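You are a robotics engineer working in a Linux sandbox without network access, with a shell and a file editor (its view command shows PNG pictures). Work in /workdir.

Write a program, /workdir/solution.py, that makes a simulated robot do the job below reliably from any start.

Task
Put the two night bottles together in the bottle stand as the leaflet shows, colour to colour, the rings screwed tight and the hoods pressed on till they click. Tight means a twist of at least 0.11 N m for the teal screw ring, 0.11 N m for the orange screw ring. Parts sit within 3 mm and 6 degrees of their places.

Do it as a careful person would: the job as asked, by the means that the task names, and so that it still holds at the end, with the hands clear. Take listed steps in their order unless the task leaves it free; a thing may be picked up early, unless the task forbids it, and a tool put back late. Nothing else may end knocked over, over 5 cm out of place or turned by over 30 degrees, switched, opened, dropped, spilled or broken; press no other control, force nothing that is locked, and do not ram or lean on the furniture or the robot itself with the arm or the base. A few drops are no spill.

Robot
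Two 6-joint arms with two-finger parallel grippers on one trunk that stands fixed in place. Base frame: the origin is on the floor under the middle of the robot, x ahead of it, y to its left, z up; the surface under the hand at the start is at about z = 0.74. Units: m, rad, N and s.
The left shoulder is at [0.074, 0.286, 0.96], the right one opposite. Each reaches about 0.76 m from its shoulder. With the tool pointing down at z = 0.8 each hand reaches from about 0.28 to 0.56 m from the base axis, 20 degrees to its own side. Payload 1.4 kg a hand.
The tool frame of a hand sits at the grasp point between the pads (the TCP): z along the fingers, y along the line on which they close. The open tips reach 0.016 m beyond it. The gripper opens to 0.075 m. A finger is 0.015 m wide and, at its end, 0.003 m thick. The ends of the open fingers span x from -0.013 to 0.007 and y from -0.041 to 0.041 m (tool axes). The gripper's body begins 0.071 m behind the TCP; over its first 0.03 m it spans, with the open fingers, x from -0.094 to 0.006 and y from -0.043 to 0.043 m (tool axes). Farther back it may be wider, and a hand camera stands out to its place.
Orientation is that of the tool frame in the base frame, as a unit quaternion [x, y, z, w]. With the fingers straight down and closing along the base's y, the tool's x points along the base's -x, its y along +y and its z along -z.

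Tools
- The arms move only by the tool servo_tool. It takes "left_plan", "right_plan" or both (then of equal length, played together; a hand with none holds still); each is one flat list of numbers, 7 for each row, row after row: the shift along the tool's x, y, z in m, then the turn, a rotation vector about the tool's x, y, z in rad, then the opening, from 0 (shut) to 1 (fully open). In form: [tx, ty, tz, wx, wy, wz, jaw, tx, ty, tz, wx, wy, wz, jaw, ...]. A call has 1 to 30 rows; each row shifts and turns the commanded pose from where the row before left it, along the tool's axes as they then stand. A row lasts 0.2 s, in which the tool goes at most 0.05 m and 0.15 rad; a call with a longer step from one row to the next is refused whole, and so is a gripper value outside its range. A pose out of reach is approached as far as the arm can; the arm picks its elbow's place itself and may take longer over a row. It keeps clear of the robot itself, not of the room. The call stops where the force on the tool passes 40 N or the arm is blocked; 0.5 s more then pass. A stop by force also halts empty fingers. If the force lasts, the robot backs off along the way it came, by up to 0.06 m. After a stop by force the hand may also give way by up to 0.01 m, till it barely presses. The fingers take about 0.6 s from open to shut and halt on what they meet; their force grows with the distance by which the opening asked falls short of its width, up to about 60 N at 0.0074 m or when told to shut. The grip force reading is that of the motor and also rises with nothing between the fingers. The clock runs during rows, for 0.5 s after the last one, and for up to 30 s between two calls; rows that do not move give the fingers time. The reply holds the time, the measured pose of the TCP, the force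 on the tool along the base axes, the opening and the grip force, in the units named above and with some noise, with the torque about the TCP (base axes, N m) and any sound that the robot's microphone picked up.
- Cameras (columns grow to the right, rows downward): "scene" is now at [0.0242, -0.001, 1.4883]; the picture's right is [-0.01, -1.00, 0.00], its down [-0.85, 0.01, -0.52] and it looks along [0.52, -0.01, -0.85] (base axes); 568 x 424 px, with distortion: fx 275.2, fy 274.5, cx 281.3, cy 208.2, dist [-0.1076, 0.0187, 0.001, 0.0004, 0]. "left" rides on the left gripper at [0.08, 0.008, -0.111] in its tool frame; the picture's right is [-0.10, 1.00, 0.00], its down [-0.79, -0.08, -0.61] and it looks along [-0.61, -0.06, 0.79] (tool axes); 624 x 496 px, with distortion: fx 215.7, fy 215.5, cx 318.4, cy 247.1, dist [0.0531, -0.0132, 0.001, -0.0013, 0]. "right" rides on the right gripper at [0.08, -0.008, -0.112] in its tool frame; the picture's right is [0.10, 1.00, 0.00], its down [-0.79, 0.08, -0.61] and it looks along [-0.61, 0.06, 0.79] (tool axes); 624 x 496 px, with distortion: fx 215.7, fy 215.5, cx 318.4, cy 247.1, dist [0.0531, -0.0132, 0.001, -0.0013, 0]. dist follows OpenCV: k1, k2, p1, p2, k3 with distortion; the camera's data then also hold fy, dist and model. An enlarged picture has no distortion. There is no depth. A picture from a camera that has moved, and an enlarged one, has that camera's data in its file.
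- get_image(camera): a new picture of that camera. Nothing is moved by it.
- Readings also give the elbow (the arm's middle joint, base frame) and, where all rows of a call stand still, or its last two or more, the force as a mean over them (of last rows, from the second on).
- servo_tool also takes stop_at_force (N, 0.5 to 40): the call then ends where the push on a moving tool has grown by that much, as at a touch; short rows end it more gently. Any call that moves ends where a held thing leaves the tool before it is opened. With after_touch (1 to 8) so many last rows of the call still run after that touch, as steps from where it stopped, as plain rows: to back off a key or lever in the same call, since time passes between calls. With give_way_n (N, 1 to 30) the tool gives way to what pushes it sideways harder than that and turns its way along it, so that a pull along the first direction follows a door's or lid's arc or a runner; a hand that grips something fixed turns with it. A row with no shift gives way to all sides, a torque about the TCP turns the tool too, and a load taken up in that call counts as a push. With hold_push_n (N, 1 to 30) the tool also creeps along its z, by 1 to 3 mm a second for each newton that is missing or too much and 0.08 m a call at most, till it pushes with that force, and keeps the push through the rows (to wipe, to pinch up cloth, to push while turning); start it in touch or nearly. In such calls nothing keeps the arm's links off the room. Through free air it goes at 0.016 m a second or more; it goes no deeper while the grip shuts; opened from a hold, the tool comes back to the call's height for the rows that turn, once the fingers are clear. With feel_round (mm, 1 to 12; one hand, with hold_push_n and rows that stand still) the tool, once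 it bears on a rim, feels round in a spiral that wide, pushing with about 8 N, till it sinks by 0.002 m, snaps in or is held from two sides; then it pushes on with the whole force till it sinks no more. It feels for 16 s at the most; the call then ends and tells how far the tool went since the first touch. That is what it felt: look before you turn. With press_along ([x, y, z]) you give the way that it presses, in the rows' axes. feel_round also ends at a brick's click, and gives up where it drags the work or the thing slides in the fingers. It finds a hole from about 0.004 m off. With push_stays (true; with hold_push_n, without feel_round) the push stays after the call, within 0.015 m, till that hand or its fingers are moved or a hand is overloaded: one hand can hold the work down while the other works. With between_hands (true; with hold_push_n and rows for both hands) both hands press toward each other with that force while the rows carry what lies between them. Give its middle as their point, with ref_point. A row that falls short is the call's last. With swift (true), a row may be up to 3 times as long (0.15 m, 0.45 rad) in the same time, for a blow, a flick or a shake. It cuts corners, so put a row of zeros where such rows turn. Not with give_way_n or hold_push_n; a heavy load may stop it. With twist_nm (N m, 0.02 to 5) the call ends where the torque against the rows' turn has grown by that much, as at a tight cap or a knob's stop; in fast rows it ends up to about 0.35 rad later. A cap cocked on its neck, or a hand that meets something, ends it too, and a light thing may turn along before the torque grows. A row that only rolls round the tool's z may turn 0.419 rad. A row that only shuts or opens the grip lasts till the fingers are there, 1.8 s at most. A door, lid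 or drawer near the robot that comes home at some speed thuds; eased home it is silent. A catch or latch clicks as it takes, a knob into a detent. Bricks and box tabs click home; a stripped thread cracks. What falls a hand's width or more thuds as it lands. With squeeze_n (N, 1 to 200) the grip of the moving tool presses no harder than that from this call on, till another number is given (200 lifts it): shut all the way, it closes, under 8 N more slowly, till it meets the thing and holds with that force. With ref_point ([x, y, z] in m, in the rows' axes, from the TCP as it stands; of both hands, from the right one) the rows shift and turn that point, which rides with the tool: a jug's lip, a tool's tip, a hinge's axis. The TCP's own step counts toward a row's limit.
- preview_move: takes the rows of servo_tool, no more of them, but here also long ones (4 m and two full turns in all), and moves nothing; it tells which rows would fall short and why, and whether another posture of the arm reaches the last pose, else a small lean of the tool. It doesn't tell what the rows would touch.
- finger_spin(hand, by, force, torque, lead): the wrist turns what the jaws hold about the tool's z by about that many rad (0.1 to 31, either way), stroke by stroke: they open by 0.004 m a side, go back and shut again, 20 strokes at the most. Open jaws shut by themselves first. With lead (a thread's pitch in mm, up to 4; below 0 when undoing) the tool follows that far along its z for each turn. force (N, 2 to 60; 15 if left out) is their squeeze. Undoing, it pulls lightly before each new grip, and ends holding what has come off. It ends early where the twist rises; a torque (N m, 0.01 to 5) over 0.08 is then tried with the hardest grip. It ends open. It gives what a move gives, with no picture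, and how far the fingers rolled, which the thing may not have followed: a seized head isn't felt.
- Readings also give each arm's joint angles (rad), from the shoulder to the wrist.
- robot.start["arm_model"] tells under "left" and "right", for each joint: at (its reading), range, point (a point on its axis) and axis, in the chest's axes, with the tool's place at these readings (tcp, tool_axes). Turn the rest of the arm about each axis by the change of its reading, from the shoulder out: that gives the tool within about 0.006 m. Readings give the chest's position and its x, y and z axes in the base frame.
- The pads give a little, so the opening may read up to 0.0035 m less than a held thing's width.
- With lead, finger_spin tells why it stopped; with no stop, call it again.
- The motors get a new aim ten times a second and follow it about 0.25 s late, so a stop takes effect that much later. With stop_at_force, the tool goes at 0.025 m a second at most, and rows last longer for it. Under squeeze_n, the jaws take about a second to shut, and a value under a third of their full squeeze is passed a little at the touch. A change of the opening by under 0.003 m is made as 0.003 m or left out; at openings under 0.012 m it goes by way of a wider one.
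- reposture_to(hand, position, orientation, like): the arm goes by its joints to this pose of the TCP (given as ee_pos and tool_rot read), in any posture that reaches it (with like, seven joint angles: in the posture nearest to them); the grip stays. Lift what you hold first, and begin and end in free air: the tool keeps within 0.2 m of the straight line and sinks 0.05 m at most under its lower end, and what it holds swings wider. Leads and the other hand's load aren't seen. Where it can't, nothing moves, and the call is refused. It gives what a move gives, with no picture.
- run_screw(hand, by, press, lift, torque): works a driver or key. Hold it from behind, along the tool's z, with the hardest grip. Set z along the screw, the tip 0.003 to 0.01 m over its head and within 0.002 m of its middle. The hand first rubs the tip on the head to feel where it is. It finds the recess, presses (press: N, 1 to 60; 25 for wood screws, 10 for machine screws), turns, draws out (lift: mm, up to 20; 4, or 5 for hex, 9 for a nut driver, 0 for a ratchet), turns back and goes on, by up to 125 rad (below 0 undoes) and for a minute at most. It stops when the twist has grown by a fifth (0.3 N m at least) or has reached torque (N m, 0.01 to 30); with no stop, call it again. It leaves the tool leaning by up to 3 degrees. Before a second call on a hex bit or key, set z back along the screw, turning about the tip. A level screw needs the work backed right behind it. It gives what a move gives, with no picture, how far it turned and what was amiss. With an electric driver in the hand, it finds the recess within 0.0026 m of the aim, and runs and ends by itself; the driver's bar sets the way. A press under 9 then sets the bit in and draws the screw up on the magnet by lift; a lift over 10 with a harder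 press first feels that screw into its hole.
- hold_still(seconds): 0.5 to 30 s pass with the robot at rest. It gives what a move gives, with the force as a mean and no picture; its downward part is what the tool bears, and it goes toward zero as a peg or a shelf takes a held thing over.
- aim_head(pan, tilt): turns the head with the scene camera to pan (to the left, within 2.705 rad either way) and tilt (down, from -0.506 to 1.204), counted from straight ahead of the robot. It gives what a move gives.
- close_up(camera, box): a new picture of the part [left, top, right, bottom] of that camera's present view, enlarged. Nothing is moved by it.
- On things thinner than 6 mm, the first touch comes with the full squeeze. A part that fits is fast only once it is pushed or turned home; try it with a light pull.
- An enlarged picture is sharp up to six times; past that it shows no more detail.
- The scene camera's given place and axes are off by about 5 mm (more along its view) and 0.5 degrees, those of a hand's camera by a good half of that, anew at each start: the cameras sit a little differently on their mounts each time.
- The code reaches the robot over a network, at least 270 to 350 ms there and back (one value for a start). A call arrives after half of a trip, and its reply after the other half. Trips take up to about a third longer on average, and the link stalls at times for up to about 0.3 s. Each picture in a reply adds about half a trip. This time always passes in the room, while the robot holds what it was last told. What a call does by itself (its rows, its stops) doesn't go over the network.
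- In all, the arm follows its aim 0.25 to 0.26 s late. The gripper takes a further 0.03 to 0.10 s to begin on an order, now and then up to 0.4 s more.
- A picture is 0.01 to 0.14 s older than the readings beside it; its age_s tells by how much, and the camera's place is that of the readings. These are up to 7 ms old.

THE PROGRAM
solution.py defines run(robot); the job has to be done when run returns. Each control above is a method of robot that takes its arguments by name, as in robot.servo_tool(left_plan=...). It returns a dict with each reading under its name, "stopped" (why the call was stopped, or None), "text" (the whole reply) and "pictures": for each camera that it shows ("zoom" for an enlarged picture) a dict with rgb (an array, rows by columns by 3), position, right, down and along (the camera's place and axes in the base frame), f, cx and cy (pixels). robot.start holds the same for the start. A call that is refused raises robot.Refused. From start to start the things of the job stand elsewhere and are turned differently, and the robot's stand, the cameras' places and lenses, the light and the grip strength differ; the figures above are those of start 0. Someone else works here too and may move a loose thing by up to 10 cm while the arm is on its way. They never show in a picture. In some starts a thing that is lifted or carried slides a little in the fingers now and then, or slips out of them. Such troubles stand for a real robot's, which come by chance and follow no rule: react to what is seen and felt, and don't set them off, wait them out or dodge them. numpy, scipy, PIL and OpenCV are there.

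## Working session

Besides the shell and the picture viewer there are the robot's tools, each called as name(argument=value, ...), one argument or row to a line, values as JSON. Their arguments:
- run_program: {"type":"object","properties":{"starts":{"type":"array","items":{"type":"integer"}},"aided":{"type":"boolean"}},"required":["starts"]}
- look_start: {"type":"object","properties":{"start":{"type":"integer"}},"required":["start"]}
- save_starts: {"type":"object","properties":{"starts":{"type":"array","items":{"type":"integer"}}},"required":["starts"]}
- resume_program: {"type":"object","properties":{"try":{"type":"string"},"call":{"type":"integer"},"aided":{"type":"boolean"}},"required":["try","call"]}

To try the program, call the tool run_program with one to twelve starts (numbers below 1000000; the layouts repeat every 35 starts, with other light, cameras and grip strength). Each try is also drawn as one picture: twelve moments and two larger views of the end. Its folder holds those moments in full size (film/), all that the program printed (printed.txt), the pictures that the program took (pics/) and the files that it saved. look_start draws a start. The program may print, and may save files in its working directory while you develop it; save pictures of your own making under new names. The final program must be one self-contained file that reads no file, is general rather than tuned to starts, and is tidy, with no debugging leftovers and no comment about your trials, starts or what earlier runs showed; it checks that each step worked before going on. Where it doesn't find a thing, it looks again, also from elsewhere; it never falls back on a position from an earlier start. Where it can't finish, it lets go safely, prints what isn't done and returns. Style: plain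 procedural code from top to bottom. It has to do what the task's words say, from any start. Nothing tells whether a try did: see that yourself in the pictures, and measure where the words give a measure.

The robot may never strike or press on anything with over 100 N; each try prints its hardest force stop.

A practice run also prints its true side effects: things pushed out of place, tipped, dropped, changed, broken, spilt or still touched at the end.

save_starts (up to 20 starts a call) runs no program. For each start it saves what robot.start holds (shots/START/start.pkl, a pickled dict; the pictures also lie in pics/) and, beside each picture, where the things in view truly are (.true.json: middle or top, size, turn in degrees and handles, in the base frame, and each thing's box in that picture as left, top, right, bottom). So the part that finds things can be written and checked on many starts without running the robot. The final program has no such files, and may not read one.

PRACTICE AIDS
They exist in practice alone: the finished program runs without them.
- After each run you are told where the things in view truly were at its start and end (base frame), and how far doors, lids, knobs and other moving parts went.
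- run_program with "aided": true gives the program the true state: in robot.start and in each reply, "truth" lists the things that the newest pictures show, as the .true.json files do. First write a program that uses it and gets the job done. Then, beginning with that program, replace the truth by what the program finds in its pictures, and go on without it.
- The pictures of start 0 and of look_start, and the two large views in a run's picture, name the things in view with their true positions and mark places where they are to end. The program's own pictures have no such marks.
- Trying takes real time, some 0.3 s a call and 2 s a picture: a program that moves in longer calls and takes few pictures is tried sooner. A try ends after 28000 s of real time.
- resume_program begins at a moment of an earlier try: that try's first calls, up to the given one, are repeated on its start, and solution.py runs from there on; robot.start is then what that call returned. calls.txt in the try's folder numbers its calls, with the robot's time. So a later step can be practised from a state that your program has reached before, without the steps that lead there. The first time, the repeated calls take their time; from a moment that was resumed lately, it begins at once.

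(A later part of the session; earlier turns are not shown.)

View /workdir/runs/048_start218/film.png

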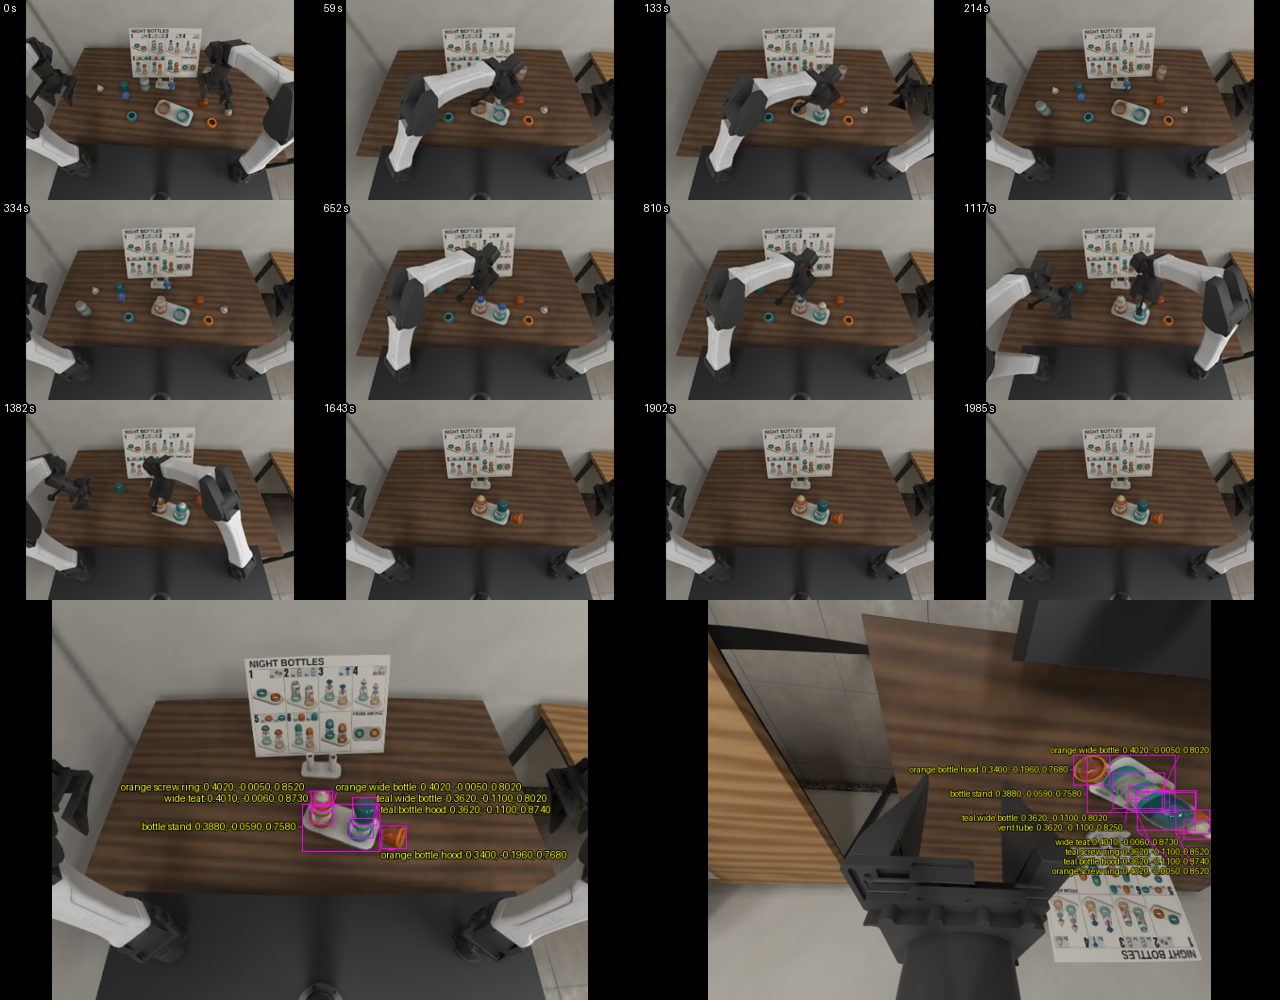

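```bash
cd /workdir && cat runs/048_start218/printed.txt && sed -n 590,850p runs/048_start218/calls.txt | cut -c1-200
```

```text
the left hand stopped in row 6 (left hand): the held thing left the tool; the commanded pose is now the measured one
the left hand meets something on its way down
the orange hood slipped out of the right hand
the orange hood is not where it should be
the orange hood is not where it should be
the orange hood is not where it should be
the orange hood is not where it should be
the orange hood is not where it should be
the orange hood is not where it should be
the orange hood is not where it should be
the orange hood is not where it should be
the orange hood is not where it should be
Not done: teal hood, orange hood
590 1282.8 s servo_tool
591 1290.5 s servo_tool
592 1292.8 s servo_tool
593 1294.4 s servo_tool
594 1296.2 s servo_tool
595 1297.8 s servo_tool
596 1299.7 s servo_tool
597 1306.6 s servo_tool
598 1308.2 s servo_tool
599 1308.6 s close_up
600 1309.2 s close_up
601 1312.1 s servo_tool
602 1314.0 s servo_tool
603 1315.8 s servo_tool
604 1317.5 s servo_tool
605 1320.3 s servo_tool
606 1322.5 s servo_tool
607 1324.6 s servo_tool
608 1332.3 s servo_tool
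609 1334.6 s servo_tool
610 1336.3 s servo_tool
611 1338.0 s servo_tool
612 1339.9 s servo_tool
613 1347.1 s servo_tool
614 1348.8 s servo_tool
615 1349.2 s close_up
616 1349.8 s close_up
617 1352.6 s servo_tool
618 1355.3 s servo_tool
619 1357.6 s servo_tool
620 1359.7 s servo_tool
621 1368.4 s servo_tool
622 1370.6 s servo_tool
623 1372.7 s servo_tool
624 1374.3 s servo_tool
625 1376.6 s servo_tool
626 1378.6 s servo_tool
627 1380.3 s servo_tool
628 1382.0 s servo_tool
629 1384.1 s servo_tool
630 1386.0 s servo_tool
631 1386.4 s close_up
632 1387.0 s close_up
633 1392.2 s servo_tool
634 1398.0 s servo_tool
635 1399.1 s reposture_to
636 1405.5 s servo_tool
637 1410.2 s servo_tool
638 1410.5 s get_image
639 1413.1 s servo_tool
640 1415.4 s servo_tool
641 1417.8 s servo_tool
642 1420.1 s servo_tool
643 1420.5 s close_up
644 1424.1 s servo_tool
645 1426.4 s servo_tool
646 1426.7 s close_up
647 1429.1 s servo_tool
648 1431.2 s servo_tool
649 1433.5 s servo_tool
650 1434.0 s close_up
651 1436.3 s servo_tool
652 1438.2 s servo_tool
653 1441.9 s servo_tool
654 1444.7 s servo_tool
655 1449.9 s servo_tool
656 1450.2 s get_image
657 1455.8 s servo_tool
658 1456.2 s get_image
659 1457.0 s close_up
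660 1457.6 s close_up
661 1461.1 s servo_tool
662 1463.1 s servo_tool
663 1465.2 s servo_tool
664 1467.0 s servo_tool
665 1468.7 s servo_tool
666 1471.5 s servo_tool
667 1473.8 s servo_tool
668 1476.1 s servo_tool
669 1476.5 s close_up
670 1477.0 s close_up
671 1480.6 s servo_tool
672 1482.5 s servo_tool
673 1484.4 s servo_tool
674 1486.3 s servo_tool
675 1488.1 s servo_tool
676 1490.2 s servo_tool
677 1492.3 s servo_tool
678 1494.2 s servo_tool
679 1496.1 s servo_tool
680 1497.7 s servo_tool
681 1498.1 s close_up
682 1498.7 s close_up
683 1501.6 s servo_tool
684 1503.9 s servo_tool
685 1506.1 s servo_tool
686 1508.5 s servo_tool
687 1512.2 s servo_tool
688 1513.8 s servo_tool
689 1515.7 s servo_tool
690 1518.2 s servo_tool
691 1523.1 s servo_tool
692 1530.0 s servo_tool
693 1531.4 s servo_tool
694 1535.7 s servo_tool
695 1536.1 s get_image
696 1538.8 s servo_tool
697 1541.1 s servo_tool
698 1543.4 s servo_tool
699 1545.7 s servo_tool
700 1548.0 s servo_tool
701 1548.4 s close_up
702 1551.8 s servo_tool
703 1554.1 s servo_tool
704 1555.8 s servo_tool
705 1556.2 s close_up
706 1559.5 s servo_tool
707 1561.6 s servo_tool
708 1563.7 s servo_tool
709 1564.0 s close_up
710 1567.3 s servo_tool
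711 1569.4 s servo_tool
712 1571.1 s servo_tool
713 1573.1 s servo_tool
714 1574.9 s servo_tool
715 1576.8 s servo_tool
716 1578.7 s servo_tool
717 1580.6 s servo_tool
718 1583.9 s servo_tool
719 1587.7 s servo_tool
720 1589.1 s servo_tool
721 1591.3 s servo_tool
722 1593.0 s servo_tool
723 1594.5 s servo_tool
724 1595.5 s reposture_to
725 1600.1 s servo_tool
726 1600.4 s get_image
727 1601.2 s close_up
728 1601.7 s close_up
729 1602.2 s close_up
730 1604.9 s close_up
731 1626.0 s servo_tool
732 1626.3 s get_image
733 1628.9 s servo_tool
734 1630.8 s servo_tool
735 1631.1 s close_up
736 1634.0 s servo_tool
737 1635.5 s servo_tool
738 1642.4 s servo_tool
739 1642.8 s get_image
740 1643.5 s close_up
741 1644.0 s close_up
742 1644.6 s close_up
743 1647.0 s close_up
744 1668.4 s servo_tool
745 1668.7 s get_image
746 1671.6 s servo_tool
747 1673.9 s servo_tool
748 1674.3 s close_up
749 1677.2 s servo_tool
750 1678.8 s servo_tool
751 1685.7 s servo_tool
752 1686.1 s get_image
753 1686.8 s close_up
754 1687.3 s close_up
755 1687.9 s close_up
756 1690.4 s close_up
757 1711.2 s servo_tool
758 1711.5 s get_image
759 1714.1 s servo_tool
760 1716.2 s servo_tool
761 1716.6 s close_up
762 1719.4 s servo_tool
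763 1720.9 s servo_tool
764 1727.8 s servo_tool
765 1728.2 s get_image
766 1728.8 s close_up
767 1729.5 s close_up
768 1730.1 s close_up
769 1732.5 s close_up
770 1753.6 s servo_tool
771 1754.0 s get_image
772 1756.7 s servo_tool
773 1759.0 s servo_tool
774 1760.8 s servo_tool
775 1761.2 s close_up
776 1764.2 s servo_tool
777 1765.8 s servo_tool
778 1772.7 s servo_tool
779 1773.1 s get_image
780 1773.8 s close_up
781 1774.4 s close_up
782 1774.9 s close_up
783 1777.6 s close_up
784 1798.8 s servo_tool
785 1799.2 s get_image
786 1801.9 s servo_tool
787 1804.1 s servo_tool
788 1804.5 s close_up
789 1807.6 s servo_tool
790 1809.1 s servo_tool
791 1816.0 s servo_tool
792 1816.4 s get_image
793 1817.1 s close_up
794 1817.6 s close_up
795 1818.2 s close_up
796 1820.7 s close_up
797 1842.2 s servo_tool
798 1842.5 s get_image
799 1845.2 s servo_tool
800 1847.3 s servo_tool
801 1847.7 s close_up
802 1850.7 s servo_tool
803 1852.3 s servo_tool
804 1859.2 s servo_tool
805 1859.5 s get_image
806 1860.2 s close_up
807 1860.7 s close_up
808 1861.3 s close_up
809 1863.8 s close_up
810 1884.8 s servo_tool
811 1885.2 s get_image
812 1888.0 s servo_tool
813 1890.3 s servo_tool
814 1890.7 s close_up
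815 1893.6 s servo_tool
816 1895.2 s servo_tool
817 1902.1 s servo_tool
818 1902.5 s get_image
819 1903.2 s close_up
820 1903.8 s close_up
821 1904.3 s close_up
822 1906.7 s close_up
823 1926.8 s servo_tool
824 1927.2 s get_image
825 1929.8 s servo_tool
826 1932.1 s servo_tool
827 1932.4 s close_up
828 1935.4 s servo_tool
829 1936.9 s servo_tool
830 1943.9 s servo_tool
831 1944.2 s get_image
832 1944.9 s close_up
833 1945.4 s close_up
834 1946.0 s close_up
835 1948.5 s close_up
836 1968.4 s servo_tool
837 1968.7 s get_image
838 1971.4 s servo_tool
839 1973.7 s servo_tool
840 1974.0 s close_up
841 1976.9 s servo_tool
842 1978.4 s servo_tool
843 1985.3 s servo_tool
```

```bash
cd /workdir && sed -n 520,1000p solution.py
```

```text
    p, R, _ = frame(name)
    return p + R[:, 2] * SHAPES[S.parts[name].kind].height / 2


def aim(view):
    """Brings the view's camera pose up to date with the filter."""
    if view.camera in SIDE:
        p, R, view.G = frame(view.camera)
        p, R = p + R @ S.arms[view.camera].mount[0], R @ S.arms[view.camera].mount[1]
    else:
        (p, R), view.G = view.read, np.zeros((6, len(S.x)))
    block = S.block[view.camera + " camera"]
    view.p, view.R = p + R @ S.x[block][:3], R @ rot(S.x[block][3:])
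    view.G[:, block] = about(view.p, R)
    return view


def take_in(camera, picture):
    view = make_view(camera, picture)
    if camera in SIDE:
        offset, turn = S.arms[camera].mount
        R = view.read[1] @ turn.T
        note_pose(camera, view.read[0] - R @ offset, R)
    return aim(view)


def update(G, fit, slack):
    """Takes in a fit of the twist G @ state, which also holds an error of covariance slack."""
    gain = S.P @ G.T @ np.linalg.inv(np.eye(6) + fit.H @ (G @ S.P @ G.T + slack))
    S.x = S.x + gain @ fit.b
    S.P = S.P - gain @ fit.H @ G @ S.P
    S.P = (S.P + S.P.T) / 2


def fit_part(view, name):
    """Fits a part's outline near where the filter expects it; None if too little of it is in view."""
    aim(view)
    p, R, G = frame(name)
    G = G - view.G
    shape = SHAPES[S.parts[name].kind]
    middle = p + R[:, 2] * shape.height / 2
    if not in_picture(view, middle, -0.05 * view.f[0] / np.linalg.norm(middle - view.p)):
        return None
    distance = np.linalg.norm(middle - view.p)
    pixel = distance / view.f[0]
    rough = 2.0 if S.parts[name].kind in ("bottle", "hood") else 1.0
    M = about(middle, turn_onto(UP, unit(middle - view.p)))
    size_error = 0.003 + 0.25 * pixel / shape.radius
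    slack = M @ np.diag(np.square([0.0001 + 0.2 * pixel] * 2 + [distance * size_error] + [0.005 + size_error] * 3)) \
        @ M.T * rough
    shares = []

    def trace(twist):
        points, tangents, share = visible_outline(view, name, moved(twist, p, middle), rot(twist[3:]) @ R)
        shares.append(share)
        return points, tangents

    spread = G @ S.P @ G.T + slack
    fit = fit_outline(view, trace, middle, spread)
    if fit is None or shares[-1] < 0.15:
        return None
    fit.G, fit.slack, fit.share = G, slack, shares[-1]
    fit.surprise = fit.twist @ np.linalg.solve(spread, fit.twist)
    fit.good = fit.quality > {"teat": 0.3, "bottle": 0.35, "hood": 0.35}.get(S.parts[name].kind, 0.45) and fit.surprise < 30
    return fit


def observe(view, names):
    """Fits these parts in the view, and takes in the fits that are good. Returns all fits by name."""
    fits = {}
    for name in names:
        fit = fit_part(view, name) if located(name) else None
        if fit is not None:
            fits[name] = fit
            if fit.good:
                update(fit.G, fit, fit.slack)
    return fits


def observe_fingers(view):
    """Finds the empty fingers in their hand's picture, which tells how the camera sits on its mount."""
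    hand = view.camera
    p, R, G = frame(hand)
    pieces = list(zip(FINGER_OUTLINE, FINGER_OUTLINE[1:], (12, 6, 6, 3, 14, 12)))
    points = np.vstack([np.linspace(a, b, 2 * count + 1)[1::2] for a, b, count in pieces])
    tangents = np.vstack([[unit(b - a)] * count for a, b, count in pieces])
    points += [0, S.reply[hand + "_opening"] / 2, 0]
    points, tangents = (np.vstack([v, v * [1, -1, 1]]) @ R.T for v in (points, tangents))
    seen = in_picture(aim(view), p + points)
    slack = about(p) @ np.diag(np.square([0.0002] * 3 + [0.003] * 3)) @ about(p).T
    G, fits = G - view.G, []
    for depth in np.arange(-0.012, 0.013, 0.003):
        shift = depth * unit(p - view.p)
        fit = fit_outline(view, lambda twist: (moved(twist, p + shift + points[seen], p), tangents[seen]), p,
                          G @ S.P @ G.T + slack)
        fit.b += fit.H[:, :3] @ shift
        fits.append(fit)
    best = max(fits, key=lambda fit: fit.quality)
    if best.quality > 0.8:
        update(G, best, slack)
    return best.quality > 0.8


def start_filter(reply):
    S.x, S.P, S.block, S.arms, S.parts = np.zeros(0), np.zeros((0, 0)), {}, {}, {}
    S.leaflet, S.clicks = None, 0
    add_state("scene camera", SCENE_ERROR)
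    for hand in SIDE:
        p, R = read_pose(reply, hand)
        position, axes = make_view(hand, reply["pictures"][hand]).read
        S.arms[hand] = SimpleNamespace(noted=(p, R), command=(p, R), jaw=1.0, push=0.0, astray=False,
                                       watching=False, mount=((position - p) @ R, R.T @ axes))
        add_state(hand, ARM_ERROR)
        add_state(hand + " posture", POSTURE_ERROR)
        add_state(hand + " camera", MOUNT_ERROR)
    for colour in COLOURS:
        for kind in PROFILES:
            S.parts[f"{colour} {kind}"] = SimpleNamespace(kind=kind, colour=colour, known=False, parent=None, grip=None,
                                                           seated=False, clicked=False, done=False, attempts=0, doubts=0)
            add_state(f"{colour} {kind}", [0.0] * 5)
    note_reply(reply)
    S.whole = {camera: take_in(camera, reply["pictures"][camera]) for camera in SIDE}


# ---------------------------------------------------------------- moving and looking

TOUCH = 7.0     # an upward force over this is more than the joints' friction


class Setback(Exception):
    """A step did not work; the text says what was seen or felt."""


def require(condition, text):
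    if not condition:
        raise Setback(text)


def call(tool, **arguments):
    reply = note_reply(getattr(S.robot, tool)(**arguments))
    S.clicks += any(line.startswith("heard") and ("snap" in line or "click" in line) for line in reply["text"].split("\n"))
    return reply


def reading_for(hand, p, R):
    """The pose that a hand must read for its tool to be truly at p, R."""
    now, turned, _ = frame(hand)
    keep = np.exp(-(np.linalg.norm(p - now) + 0.1 * np.linalg.norm(rotvec(R @ turned.T))) / 0.15)
    read = p, R
    for _ in range(2):
        error = arm_error_basis(hand, *read) @ S.x[S.block[hand]] + keep * S.x[S.block[hand + " posture"]]
        read = p - error[:3], rot(-error[3:]) @ R
    return read


def play(hand, poses, step=0.04, turn=0.13, rest=2, **options):
    """Leads the commanded pose through these poses, then rests. Returns the last reply."""
    arm = S.arms[hand]
    rows, (p, R) = [], arm.command
    for goal, axes in poses:
        swing = rotvec(R.T @ axes)
        count = int(max(1, np.ceil(np.linalg.norm(goal - p) / step), np.ceil(np.linalg.norm(swing) / turn)))
        rows += [[*((goal - p) @ R @ rot(swing * i / count) / count), *(swing / count), arm.jaw] for i in range(count)]
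        p, R = goal, axes
    rows += [[0.0] * 6 + [arm.jaw]] * rest
    for first in range(0, len(rows), 30):
        reply = call("servo_tool", **{hand + "_plan": np.ravel(rows[first:first + 30]).tolist()}, **options)
        if "out of reach" in reply["text"]:
            reply["stopped"] = "out of reach"
        if reply["stopped"]:
            (p, R), arm.push = arm.read, 0.0
            break
    arm.command = p, R
    arm.astray |= bool(reply["stopped"]) or "hold_push_n" in options
    return reply


def nudge(hand, shift, rotation=np.eye(3), **options):
    p, R = S.arms[hand].command
    return play(hand, [(p + shift, rotation @ R)], **options)


def set_jaws(hand, width, rest=2, **options):
    S.arms[hand].jaw = float(np.clip(width / OPEN, 0, 1))
    return play(hand, [], rest=rest, **options)


def upward_force(hand):
    return S.reply.get(hand + "_mean force", S.reply[hand + "_ft_force"])[2]


def slipped(hand):
    """Whether the jaws have shut further than the part that they should hold would let them."""
    name = held_by(hand)
    return name is not None and S.reply[hand + "_opening"] < 0.67 * GRIPS[S.parts[name].grip][1]


def check_move(hand, reply):
    require(not slipped(hand), f"the {held_by(hand)} slipped out of the {hand} hand")
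    require(reply["stopped"] in (None, "out of reach"), f"the {hand} hand {reply['stopped']}")


def travel(hand, p, R):
    """Moves a hand through free air. If its commanded pose is not known exactly, that is set anew first."""
    arm = S.arms[hand]
    arm.watching = False
    for _ in range(2):
        if arm.astray:
            arm.command, arm.astray = arm.read, False
            with suppress(S.robot.Refused):
                call("reposture_to", hand=hand, position=arm.read[0].tolist(), like=S.reply[hand + "_joint angles"],
                     orientation=Rotation.from_matrix(arm.read[1]).as_quat().tolist())
        check_move(hand, play(hand, plan_route(hand, p, R), rest=4))
        if np.linalg.norm(frame(hand)[0] - p) < 0.03:
            return
        arm.astray = True
    raise Setback(f"the {hand} hand does not get through")


def park(hand):
    """Takes a hand aside. If the other one stands by to watch, that one leaves first."""
    if S.arms[OTHER[hand]].watching:
        park(OTHER[hand])
    spot = np.array([0.25, 0.5 * SIDE[hand], 1.0])
    if np.linalg.norm(frame(hand)[0] - spot) > 0.04:
        travel(hand, spot, tool_axes(0, 0))


def offset_from(hand, goal, way):
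    """How far the tool stands off the pose goal() along way, and its miss across that."""
    miss = goal()[0] - frame(hand)[0]
    return -miss @ way, miss - (miss @ way) * way


def approach(hand, goal, way, end, stride, steer=0.8):
    """Goes against way in strides till the pose goal() is only end away. False if the tool meets something first.

    The joints' play makes the tool jump aside where it turns back, so the course is only corrected on the way down."""
    arm = S.arms[hand]
    for _ in range(20):
        gap, aside = offset_from(hand, goal, way)
        if gap < end + 0.0008:
            return True
        down = (gap - end) / np.ceil((gap - end) / stride)
        shift, turn = steer * aside - way * down, rot(steer * rotvec(goal()[1] @ frame(hand)[1].T))
        require(solve_arm(hand, arm.read[0] + shift, turn @ arm.read[1])[1] > 0.001, f"the {hand} arm is too short")
        check_move(hand, nudge(hand, shift, turn, rest=3, step=np.clip(down / 3, 0.002, 0.015)))
        require((arm.read[0] - arm.command[0]) @ way < 0.02, f"the {hand} hand is held up")
        if upward_force(hand) > TOUCH:
            break
    return False


def line_up(hand, goal, way, end, tolerance):
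    """Approaches till the pose goal() is only end away, and again from higher up if it is not met closely enough."""
    for again in range(4):
        if again:
            rise(hand, 0.012, way)
        free = approach(hand, goal, way, end, 0.004)
        gap, aside = offset_from(hand, goal, way)
        require(free or gap < end + 0.002, f"the {hand} hand meets something on its way down")
        if max(np.linalg.norm(aside), (end - gap) / 2) < tolerance * (1 + 0.4 * again):
            return
    raise Setback(f"the {hand} hand does not get to its place")


def braced(hand, p, R, force):
    """The pose to command for the tool to stay at p, R under an upward force, since the joints are soft."""
    points, axes, _, _ = arm_frames(hand, solve_arm(hand, p, R)[0])
    J = np.hstack([np.cross(axes, p - points), axes]).T
    give = J @ (J[2] * force / JOINT_STIFFNESS)
    return p - give[:3], rot(-give[3:]) @ R


def bear_down(hand, force):
    """Adds this much to the downward push, without pushing sideways."""
    p, R = S.arms[hand].read
    spot, axes = braced(hand, p, R, force)
    S.arms[hand].push += force
    return nudge(hand, spot - p, axes @ R.T, step=0.003, rest=3)


def unload(hand):
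    """Eases off until the tool no longer presses."""
    arm = S.arms[hand]
    for _ in range(6):
        force = upward_force(hand)
        if force < 4:
            break
        if arm.push > 1:
            bear_down(hand, -min(arm.push, force - 1))
        else:
            nudge(hand, UP * (force - 1) / 2500, step=0.003, rest=3)
    arm.push = 0.0
    if arm.astray:
        arm.command = arm.read[0], arm.command[1]


def rise(hand, height, way=UP):
    check_move(hand, nudge(hand, way * height, step=np.clip(height / 6, 0.004, 0.015), rest=2))


def whole_view(camera):
    S.whole[camera] = take_in(camera, S.robot.get_image(camera=camera)["pictures"][camera])
    return S.whole[camera]


def enlarged_view(camera, point, radius):
    """An enlarged picture of what lies within radius of the point."""
    whole = aim(S.whole[camera])
    half = radius * whole.f[1] / max((point - whole.p) @ whole.R[:, 2], 0.03)
    half = np.clip(half, whole.size[1] / 12, whole.size[1] / 2 - 1) * whole.size / whole.size[1]
    middle = np.clip(project(whole, point), half, whole.size - half)
    box = [int(v) for v in (*(middle - half), *(middle + half))]
    return take_in(camera, S.robot.close_up(camera=camera, box=box)["pictures"]["zoom"])


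# ---------------------------------------------------------------- searching the table

def ramp(x, low, high):
    return np.clip((x - low) / (high - low), 0, 1)


def table_grid(x, y, step):
    return np.stack(np.meshgrid(np.arange(*x, step), np.arange(*y, step), [TABLE], indexing="ij"), -1)[:, :, 0]


def material_maps(view):
    """How much each pixel looks like each material, judged against the colour of the table."""
    logs = np.log(view.rgb + 8)
    grid = table_grid((0.28, 0.72), (-0.55, 0.55), 0.01).reshape(-1, 3)
    grid = grid[in_picture(view, grid)]
    red, green, blue = np.moveaxis(logs - np.median(sample(logs, project(view, grid)[None])[0], axis=0), -1, 0)
    cold, bluish = ramp(green - red, 0.35, 0.5), ramp(blue - green, 0.4, 0.5)
    maps = {"blue": cold * bluish, "teal": cold * (1 - bluish), "orange": ramp(red - blue, 0.15, 0.3),
            "pale": ramp(blue - red, 0.12, 0.24) * (1 - cold) * ramp(green, 0.0, 0.2)}
    for colour in COLOURS:
        maps[f"{colour} glass"] = cv2.morphologyEx(maps["pale"] + maps[colour], cv2.MORPH_CLOSE, np.ones((4, 4)))
    return maps


def evidence(view, kind, colour=None):
    """Where the picture shows the material of a part, and where nothing else explains the picture."""
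    material = {"tube": "blue", "teat": "pale", "sleeve": "pale", "bottle": f"{colour} glass"}.get(kind, colour)
    free = view.free if material in ("blue", colour) else view.free * view.off_plates
    return view.maps[material] * free, free


def find_leaflet(view):
    """Finds the leaflet's lower edge, a long pale line on the table. Returns its middle and axes."""
    grid = table_grid((0.5, 1.0), (-0.65, 0.65), 0.004)
    pale = sample(material_maps(view)["pale"], project(view, grid))
    cells = np.stack(np.mgrid[-30:31, -62:63], -1) * 0.004
    found = []
    for yaw in np.radians(np.arange(-24, 25)):
        R = rot(UP * yaw)
        depth, across = np.moveaxis(np.abs(cells @ R[:2, :2] - [0.008, 0]), -1, 0)
        inner = (depth < 0.008) & (across < LEAFLET[1] / 2)
        outer = (depth < 0.024) & (across < LEAFLET[1] / 2 + 0.016) & ~inner & (cells @ R[:2, 0] < 0.016)
        score = cv2.filter2D(pale, -1, inner / inner.sum() - outer / outer.sum())[10:95]
        found.append((score.max(), grid[10:95].reshape(-1, 3)[score.argmax()], R))
    return max(found, key=lambda f: f[0])[1:]


def resting(kind, middle, tilt, heading):
    """The pose of a part that rests on the table with its middle over this point."""
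    shape = SHAPES[kind]
    R = rot(np.array([-np.sin(heading), np.cos(heading), 0]) * tilt)
    foot = middle - R[:, 2] * shape.height / 2
    return np.r_[foot[:2], TABLE - (shape.skin @ R[2]).min() * (tilt > 0)], R


def silhouette(view, skin, p, R):
    """Pixels that a thing covers, pixels just outside it, and the spacing of both."""
    cell = 0.002 * view.f[0] / np.linalg.norm(p - view.p)
    uv = project(view, p + skin @ R.T) / cell
    corner = uv.min(0) - 4
    mask = np.zeros((uv.max(0) - corner + 5).astype(int), np.uint8)
    mask[tuple((uv - corner + 0.5).astype(int).T)] = 1
    mask = cv2.morphologyEx(mask, cv2.MORPH_CLOSE, np.ones((2, 2)))
    rim = cv2.dilate(mask, np.ones((5, 5))) > cv2.dilate(mask, np.ones((3, 3)))
    return [(np.argwhere(cells) + corner - 0.5) * cell for cells in (cv2.erode(mask, np.ones((3, 3))), rim)] + [cell]


def claim(view, name):
    """Marks the pixels of a known part as explained."""
    p, R, _ = frame(name)
    if in_picture(view, p, -60):
        inside, _, cell = silhouette(view, SHAPES[S.parts[name].kind].skin, p, R)
        for u, v in inside:
            cv2.circle(view.free, (round(u), round(v)), round(2 * cell), 0, -1)
    kind = S.parts[name].kind
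    if kind in PLATES and plate_pose(kind) and in_picture(view, p, -200):
        p, R = plate_pose(kind)
        corners = np.array([(x, y, z) for x in (-0.5, 0.5) for y in (-0.5, 0.5) for z in (0, 1)]) * PLATES[kind][:3]
        cv2.fillConvexPoly(view.off_plates, cv2.convexHull(project(view, p + corners @ R.T).astype(np.int32)), 0)


def cover(view, material, free, skin, p, R, reach, least_seen=0.5):
    """Slides a thing by up to reach. Returns the shifts, in m and in pixels, and how well each suits its colour."""
    shifts = np.stack(np.mgrid[-8:9, -8:9, :1], -1).reshape(-1, 3) * reach / 8
    middle = p + R @ skin.mean(0)
    pixels = (project(view, middle + shifts) - project(view, middle))[:, None]
    inside, outside = (cells[::len(cells) // 120 + 1] + pixels for cells in silhouette(view, skin, p, R)[:2])
    fill = sample(material, inside).mean(1) / np.maximum(sample(free, inside).mean(1), least_seen)
    return shifts, pixels, fill - sample(material, outside).mean(1)


def match(view, name, middle, tilt, heading, reach):
    """Slides a resting part by up to reach, to where its colour and outline suit the picture best."""
    kind = S.parts[name].kind
    p, R = resting(kind, middle, tilt, heading)
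    result = SimpleNamespace(score=0.0, view=view, name=name, middle=middle, tilt=tilt, heading=heading)
    points, tangents, _ = visible_outline(view, name, p, R)
    if len(points) >= 20:
        every = len(points) // 80 + 1
        uv, normal, _ = outline_in_picture(view, points[::every], tangents[::every])
        shifts, pixels, score = cover(view, *evidence(view, kind, S.parts[name].colour), SHAPES[kind].skin, p, R, reach)
        score *= 0.4 + 0.6 * np.minimum(edge_strength(view, uv + pixels, normal[None]) / 0.05, 1).mean(1)
        result.score, result.middle = score.max(), middle + shifts[score.argmax()]
    return result


def patches(view, material, height, radius):
    """Points at this height over the table where the picture shows a patch of the material."""
    grid = table_grid(*TABLE_AREA, 0.004) + UP * height
    mass = sample(material, project(view, grid)) * in_picture(view, grid)
    mass = cv2.GaussianBlur(mass, (0, 0), radius * 150) - cv2.GaussianBlur(mass, (0, 0), radius * 450)
    peaks = (mass == cv2.dilate(mass, np.ones((9, 9)))) & (mass > 0.15)
    return grid[peaks][np.argsort(-mass[peaks])[:6]]


def find_holder(views):
    """Finds the tube holder by its pale silhouette, and notes its two sleeves."""
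    length, width, thickness, _ = PLATES["sleeve"]
    plate = np.mgrid[-length / 2:length / 2:0.002, -width / 2:width / 2:0.002, :thickness:3j].reshape(3, -1).T
    sleeves = np.array([[-0.03, 0, 0], [0.03, 0, 0]])
    skin = np.vstack([plate, *(SHAPES["sleeve"].skin + at for at in sleeves)])
    found = [(0.0,)]
    for view in views:
        material, free = evidence(view, "sleeve")
        for peak in patches(view, material, 0.01, 0.04):
            for heading in np.radians(np.arange(0, 180, 7.5)):
                p, R = peak - UP * 0.01, rot(UP * heading)
                shifts, _, score = cover(view, material, free, skin, p, R, 0.024, least_seen=0.9)
                found.append((score.max(), p + shifts[score.argmax()], R, view))
    best = max(found, key=lambda f: f[0])
    if best[0] > 0.65:
        for colour, at in zip(COLOURS, sleeves):
            accept(f"{colour} sleeve", best[1] + best[2] @ at, np.eye(3), best[3], views)


def refine(guess):
    for reach, swing in ((0.008, 0.14), (0.003, 0.06)):
        guess = max((match(guess.view, guess.name, guess.middle, guess.tilt, guess.heading + turn, reach)
                     for turn in ((-swing, 0, swing) if np.sin(guess.tilt) > 0.1 else (0,))), key=lambda g: g.score)
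    return guess


def guesses(view, name, tilts):
    """The best match of a part at each unexplained patch of its colour, for each tilt."""
    kind, found = S.parts[name].kind, []
    for tilt in np.radians(tilts):
        p, R = resting(kind, np.zeros(3), tilt, 0)
        height = p[2] - TABLE + R[2, 2] * SHAPES[kind].height * (0.8 if kind == "tube" else 0.5)
        for peak in patches(view, evidence(view, kind, S.parts[name].colour)[0], height, SHAPES[kind].radius):
            headings = np.arange(16 if np.sin(tilt) > 0.1 else 1) * np.pi / 8
            best = max((match(view, name, peak, tilt, heading, 0.028) for heading in headings), key=lambda g: g.score)
            if best.score > 0.25:
                found.append(refine(best))
    return found


def put_resting(name, p, R):
    lying = abs(R[2, 2]) < 0.99
    put_part(name, None, p, [0.006, 0.006] + ([0.003, 0.08, 0.08] if lying else [0.0003, 0.003, 0.003]), R)


def accept(name, p, R, view, views):
    """Notes a part that was found in one of the views, and marks it as explained in all of them."""
    put_resting(name, p, R)
```

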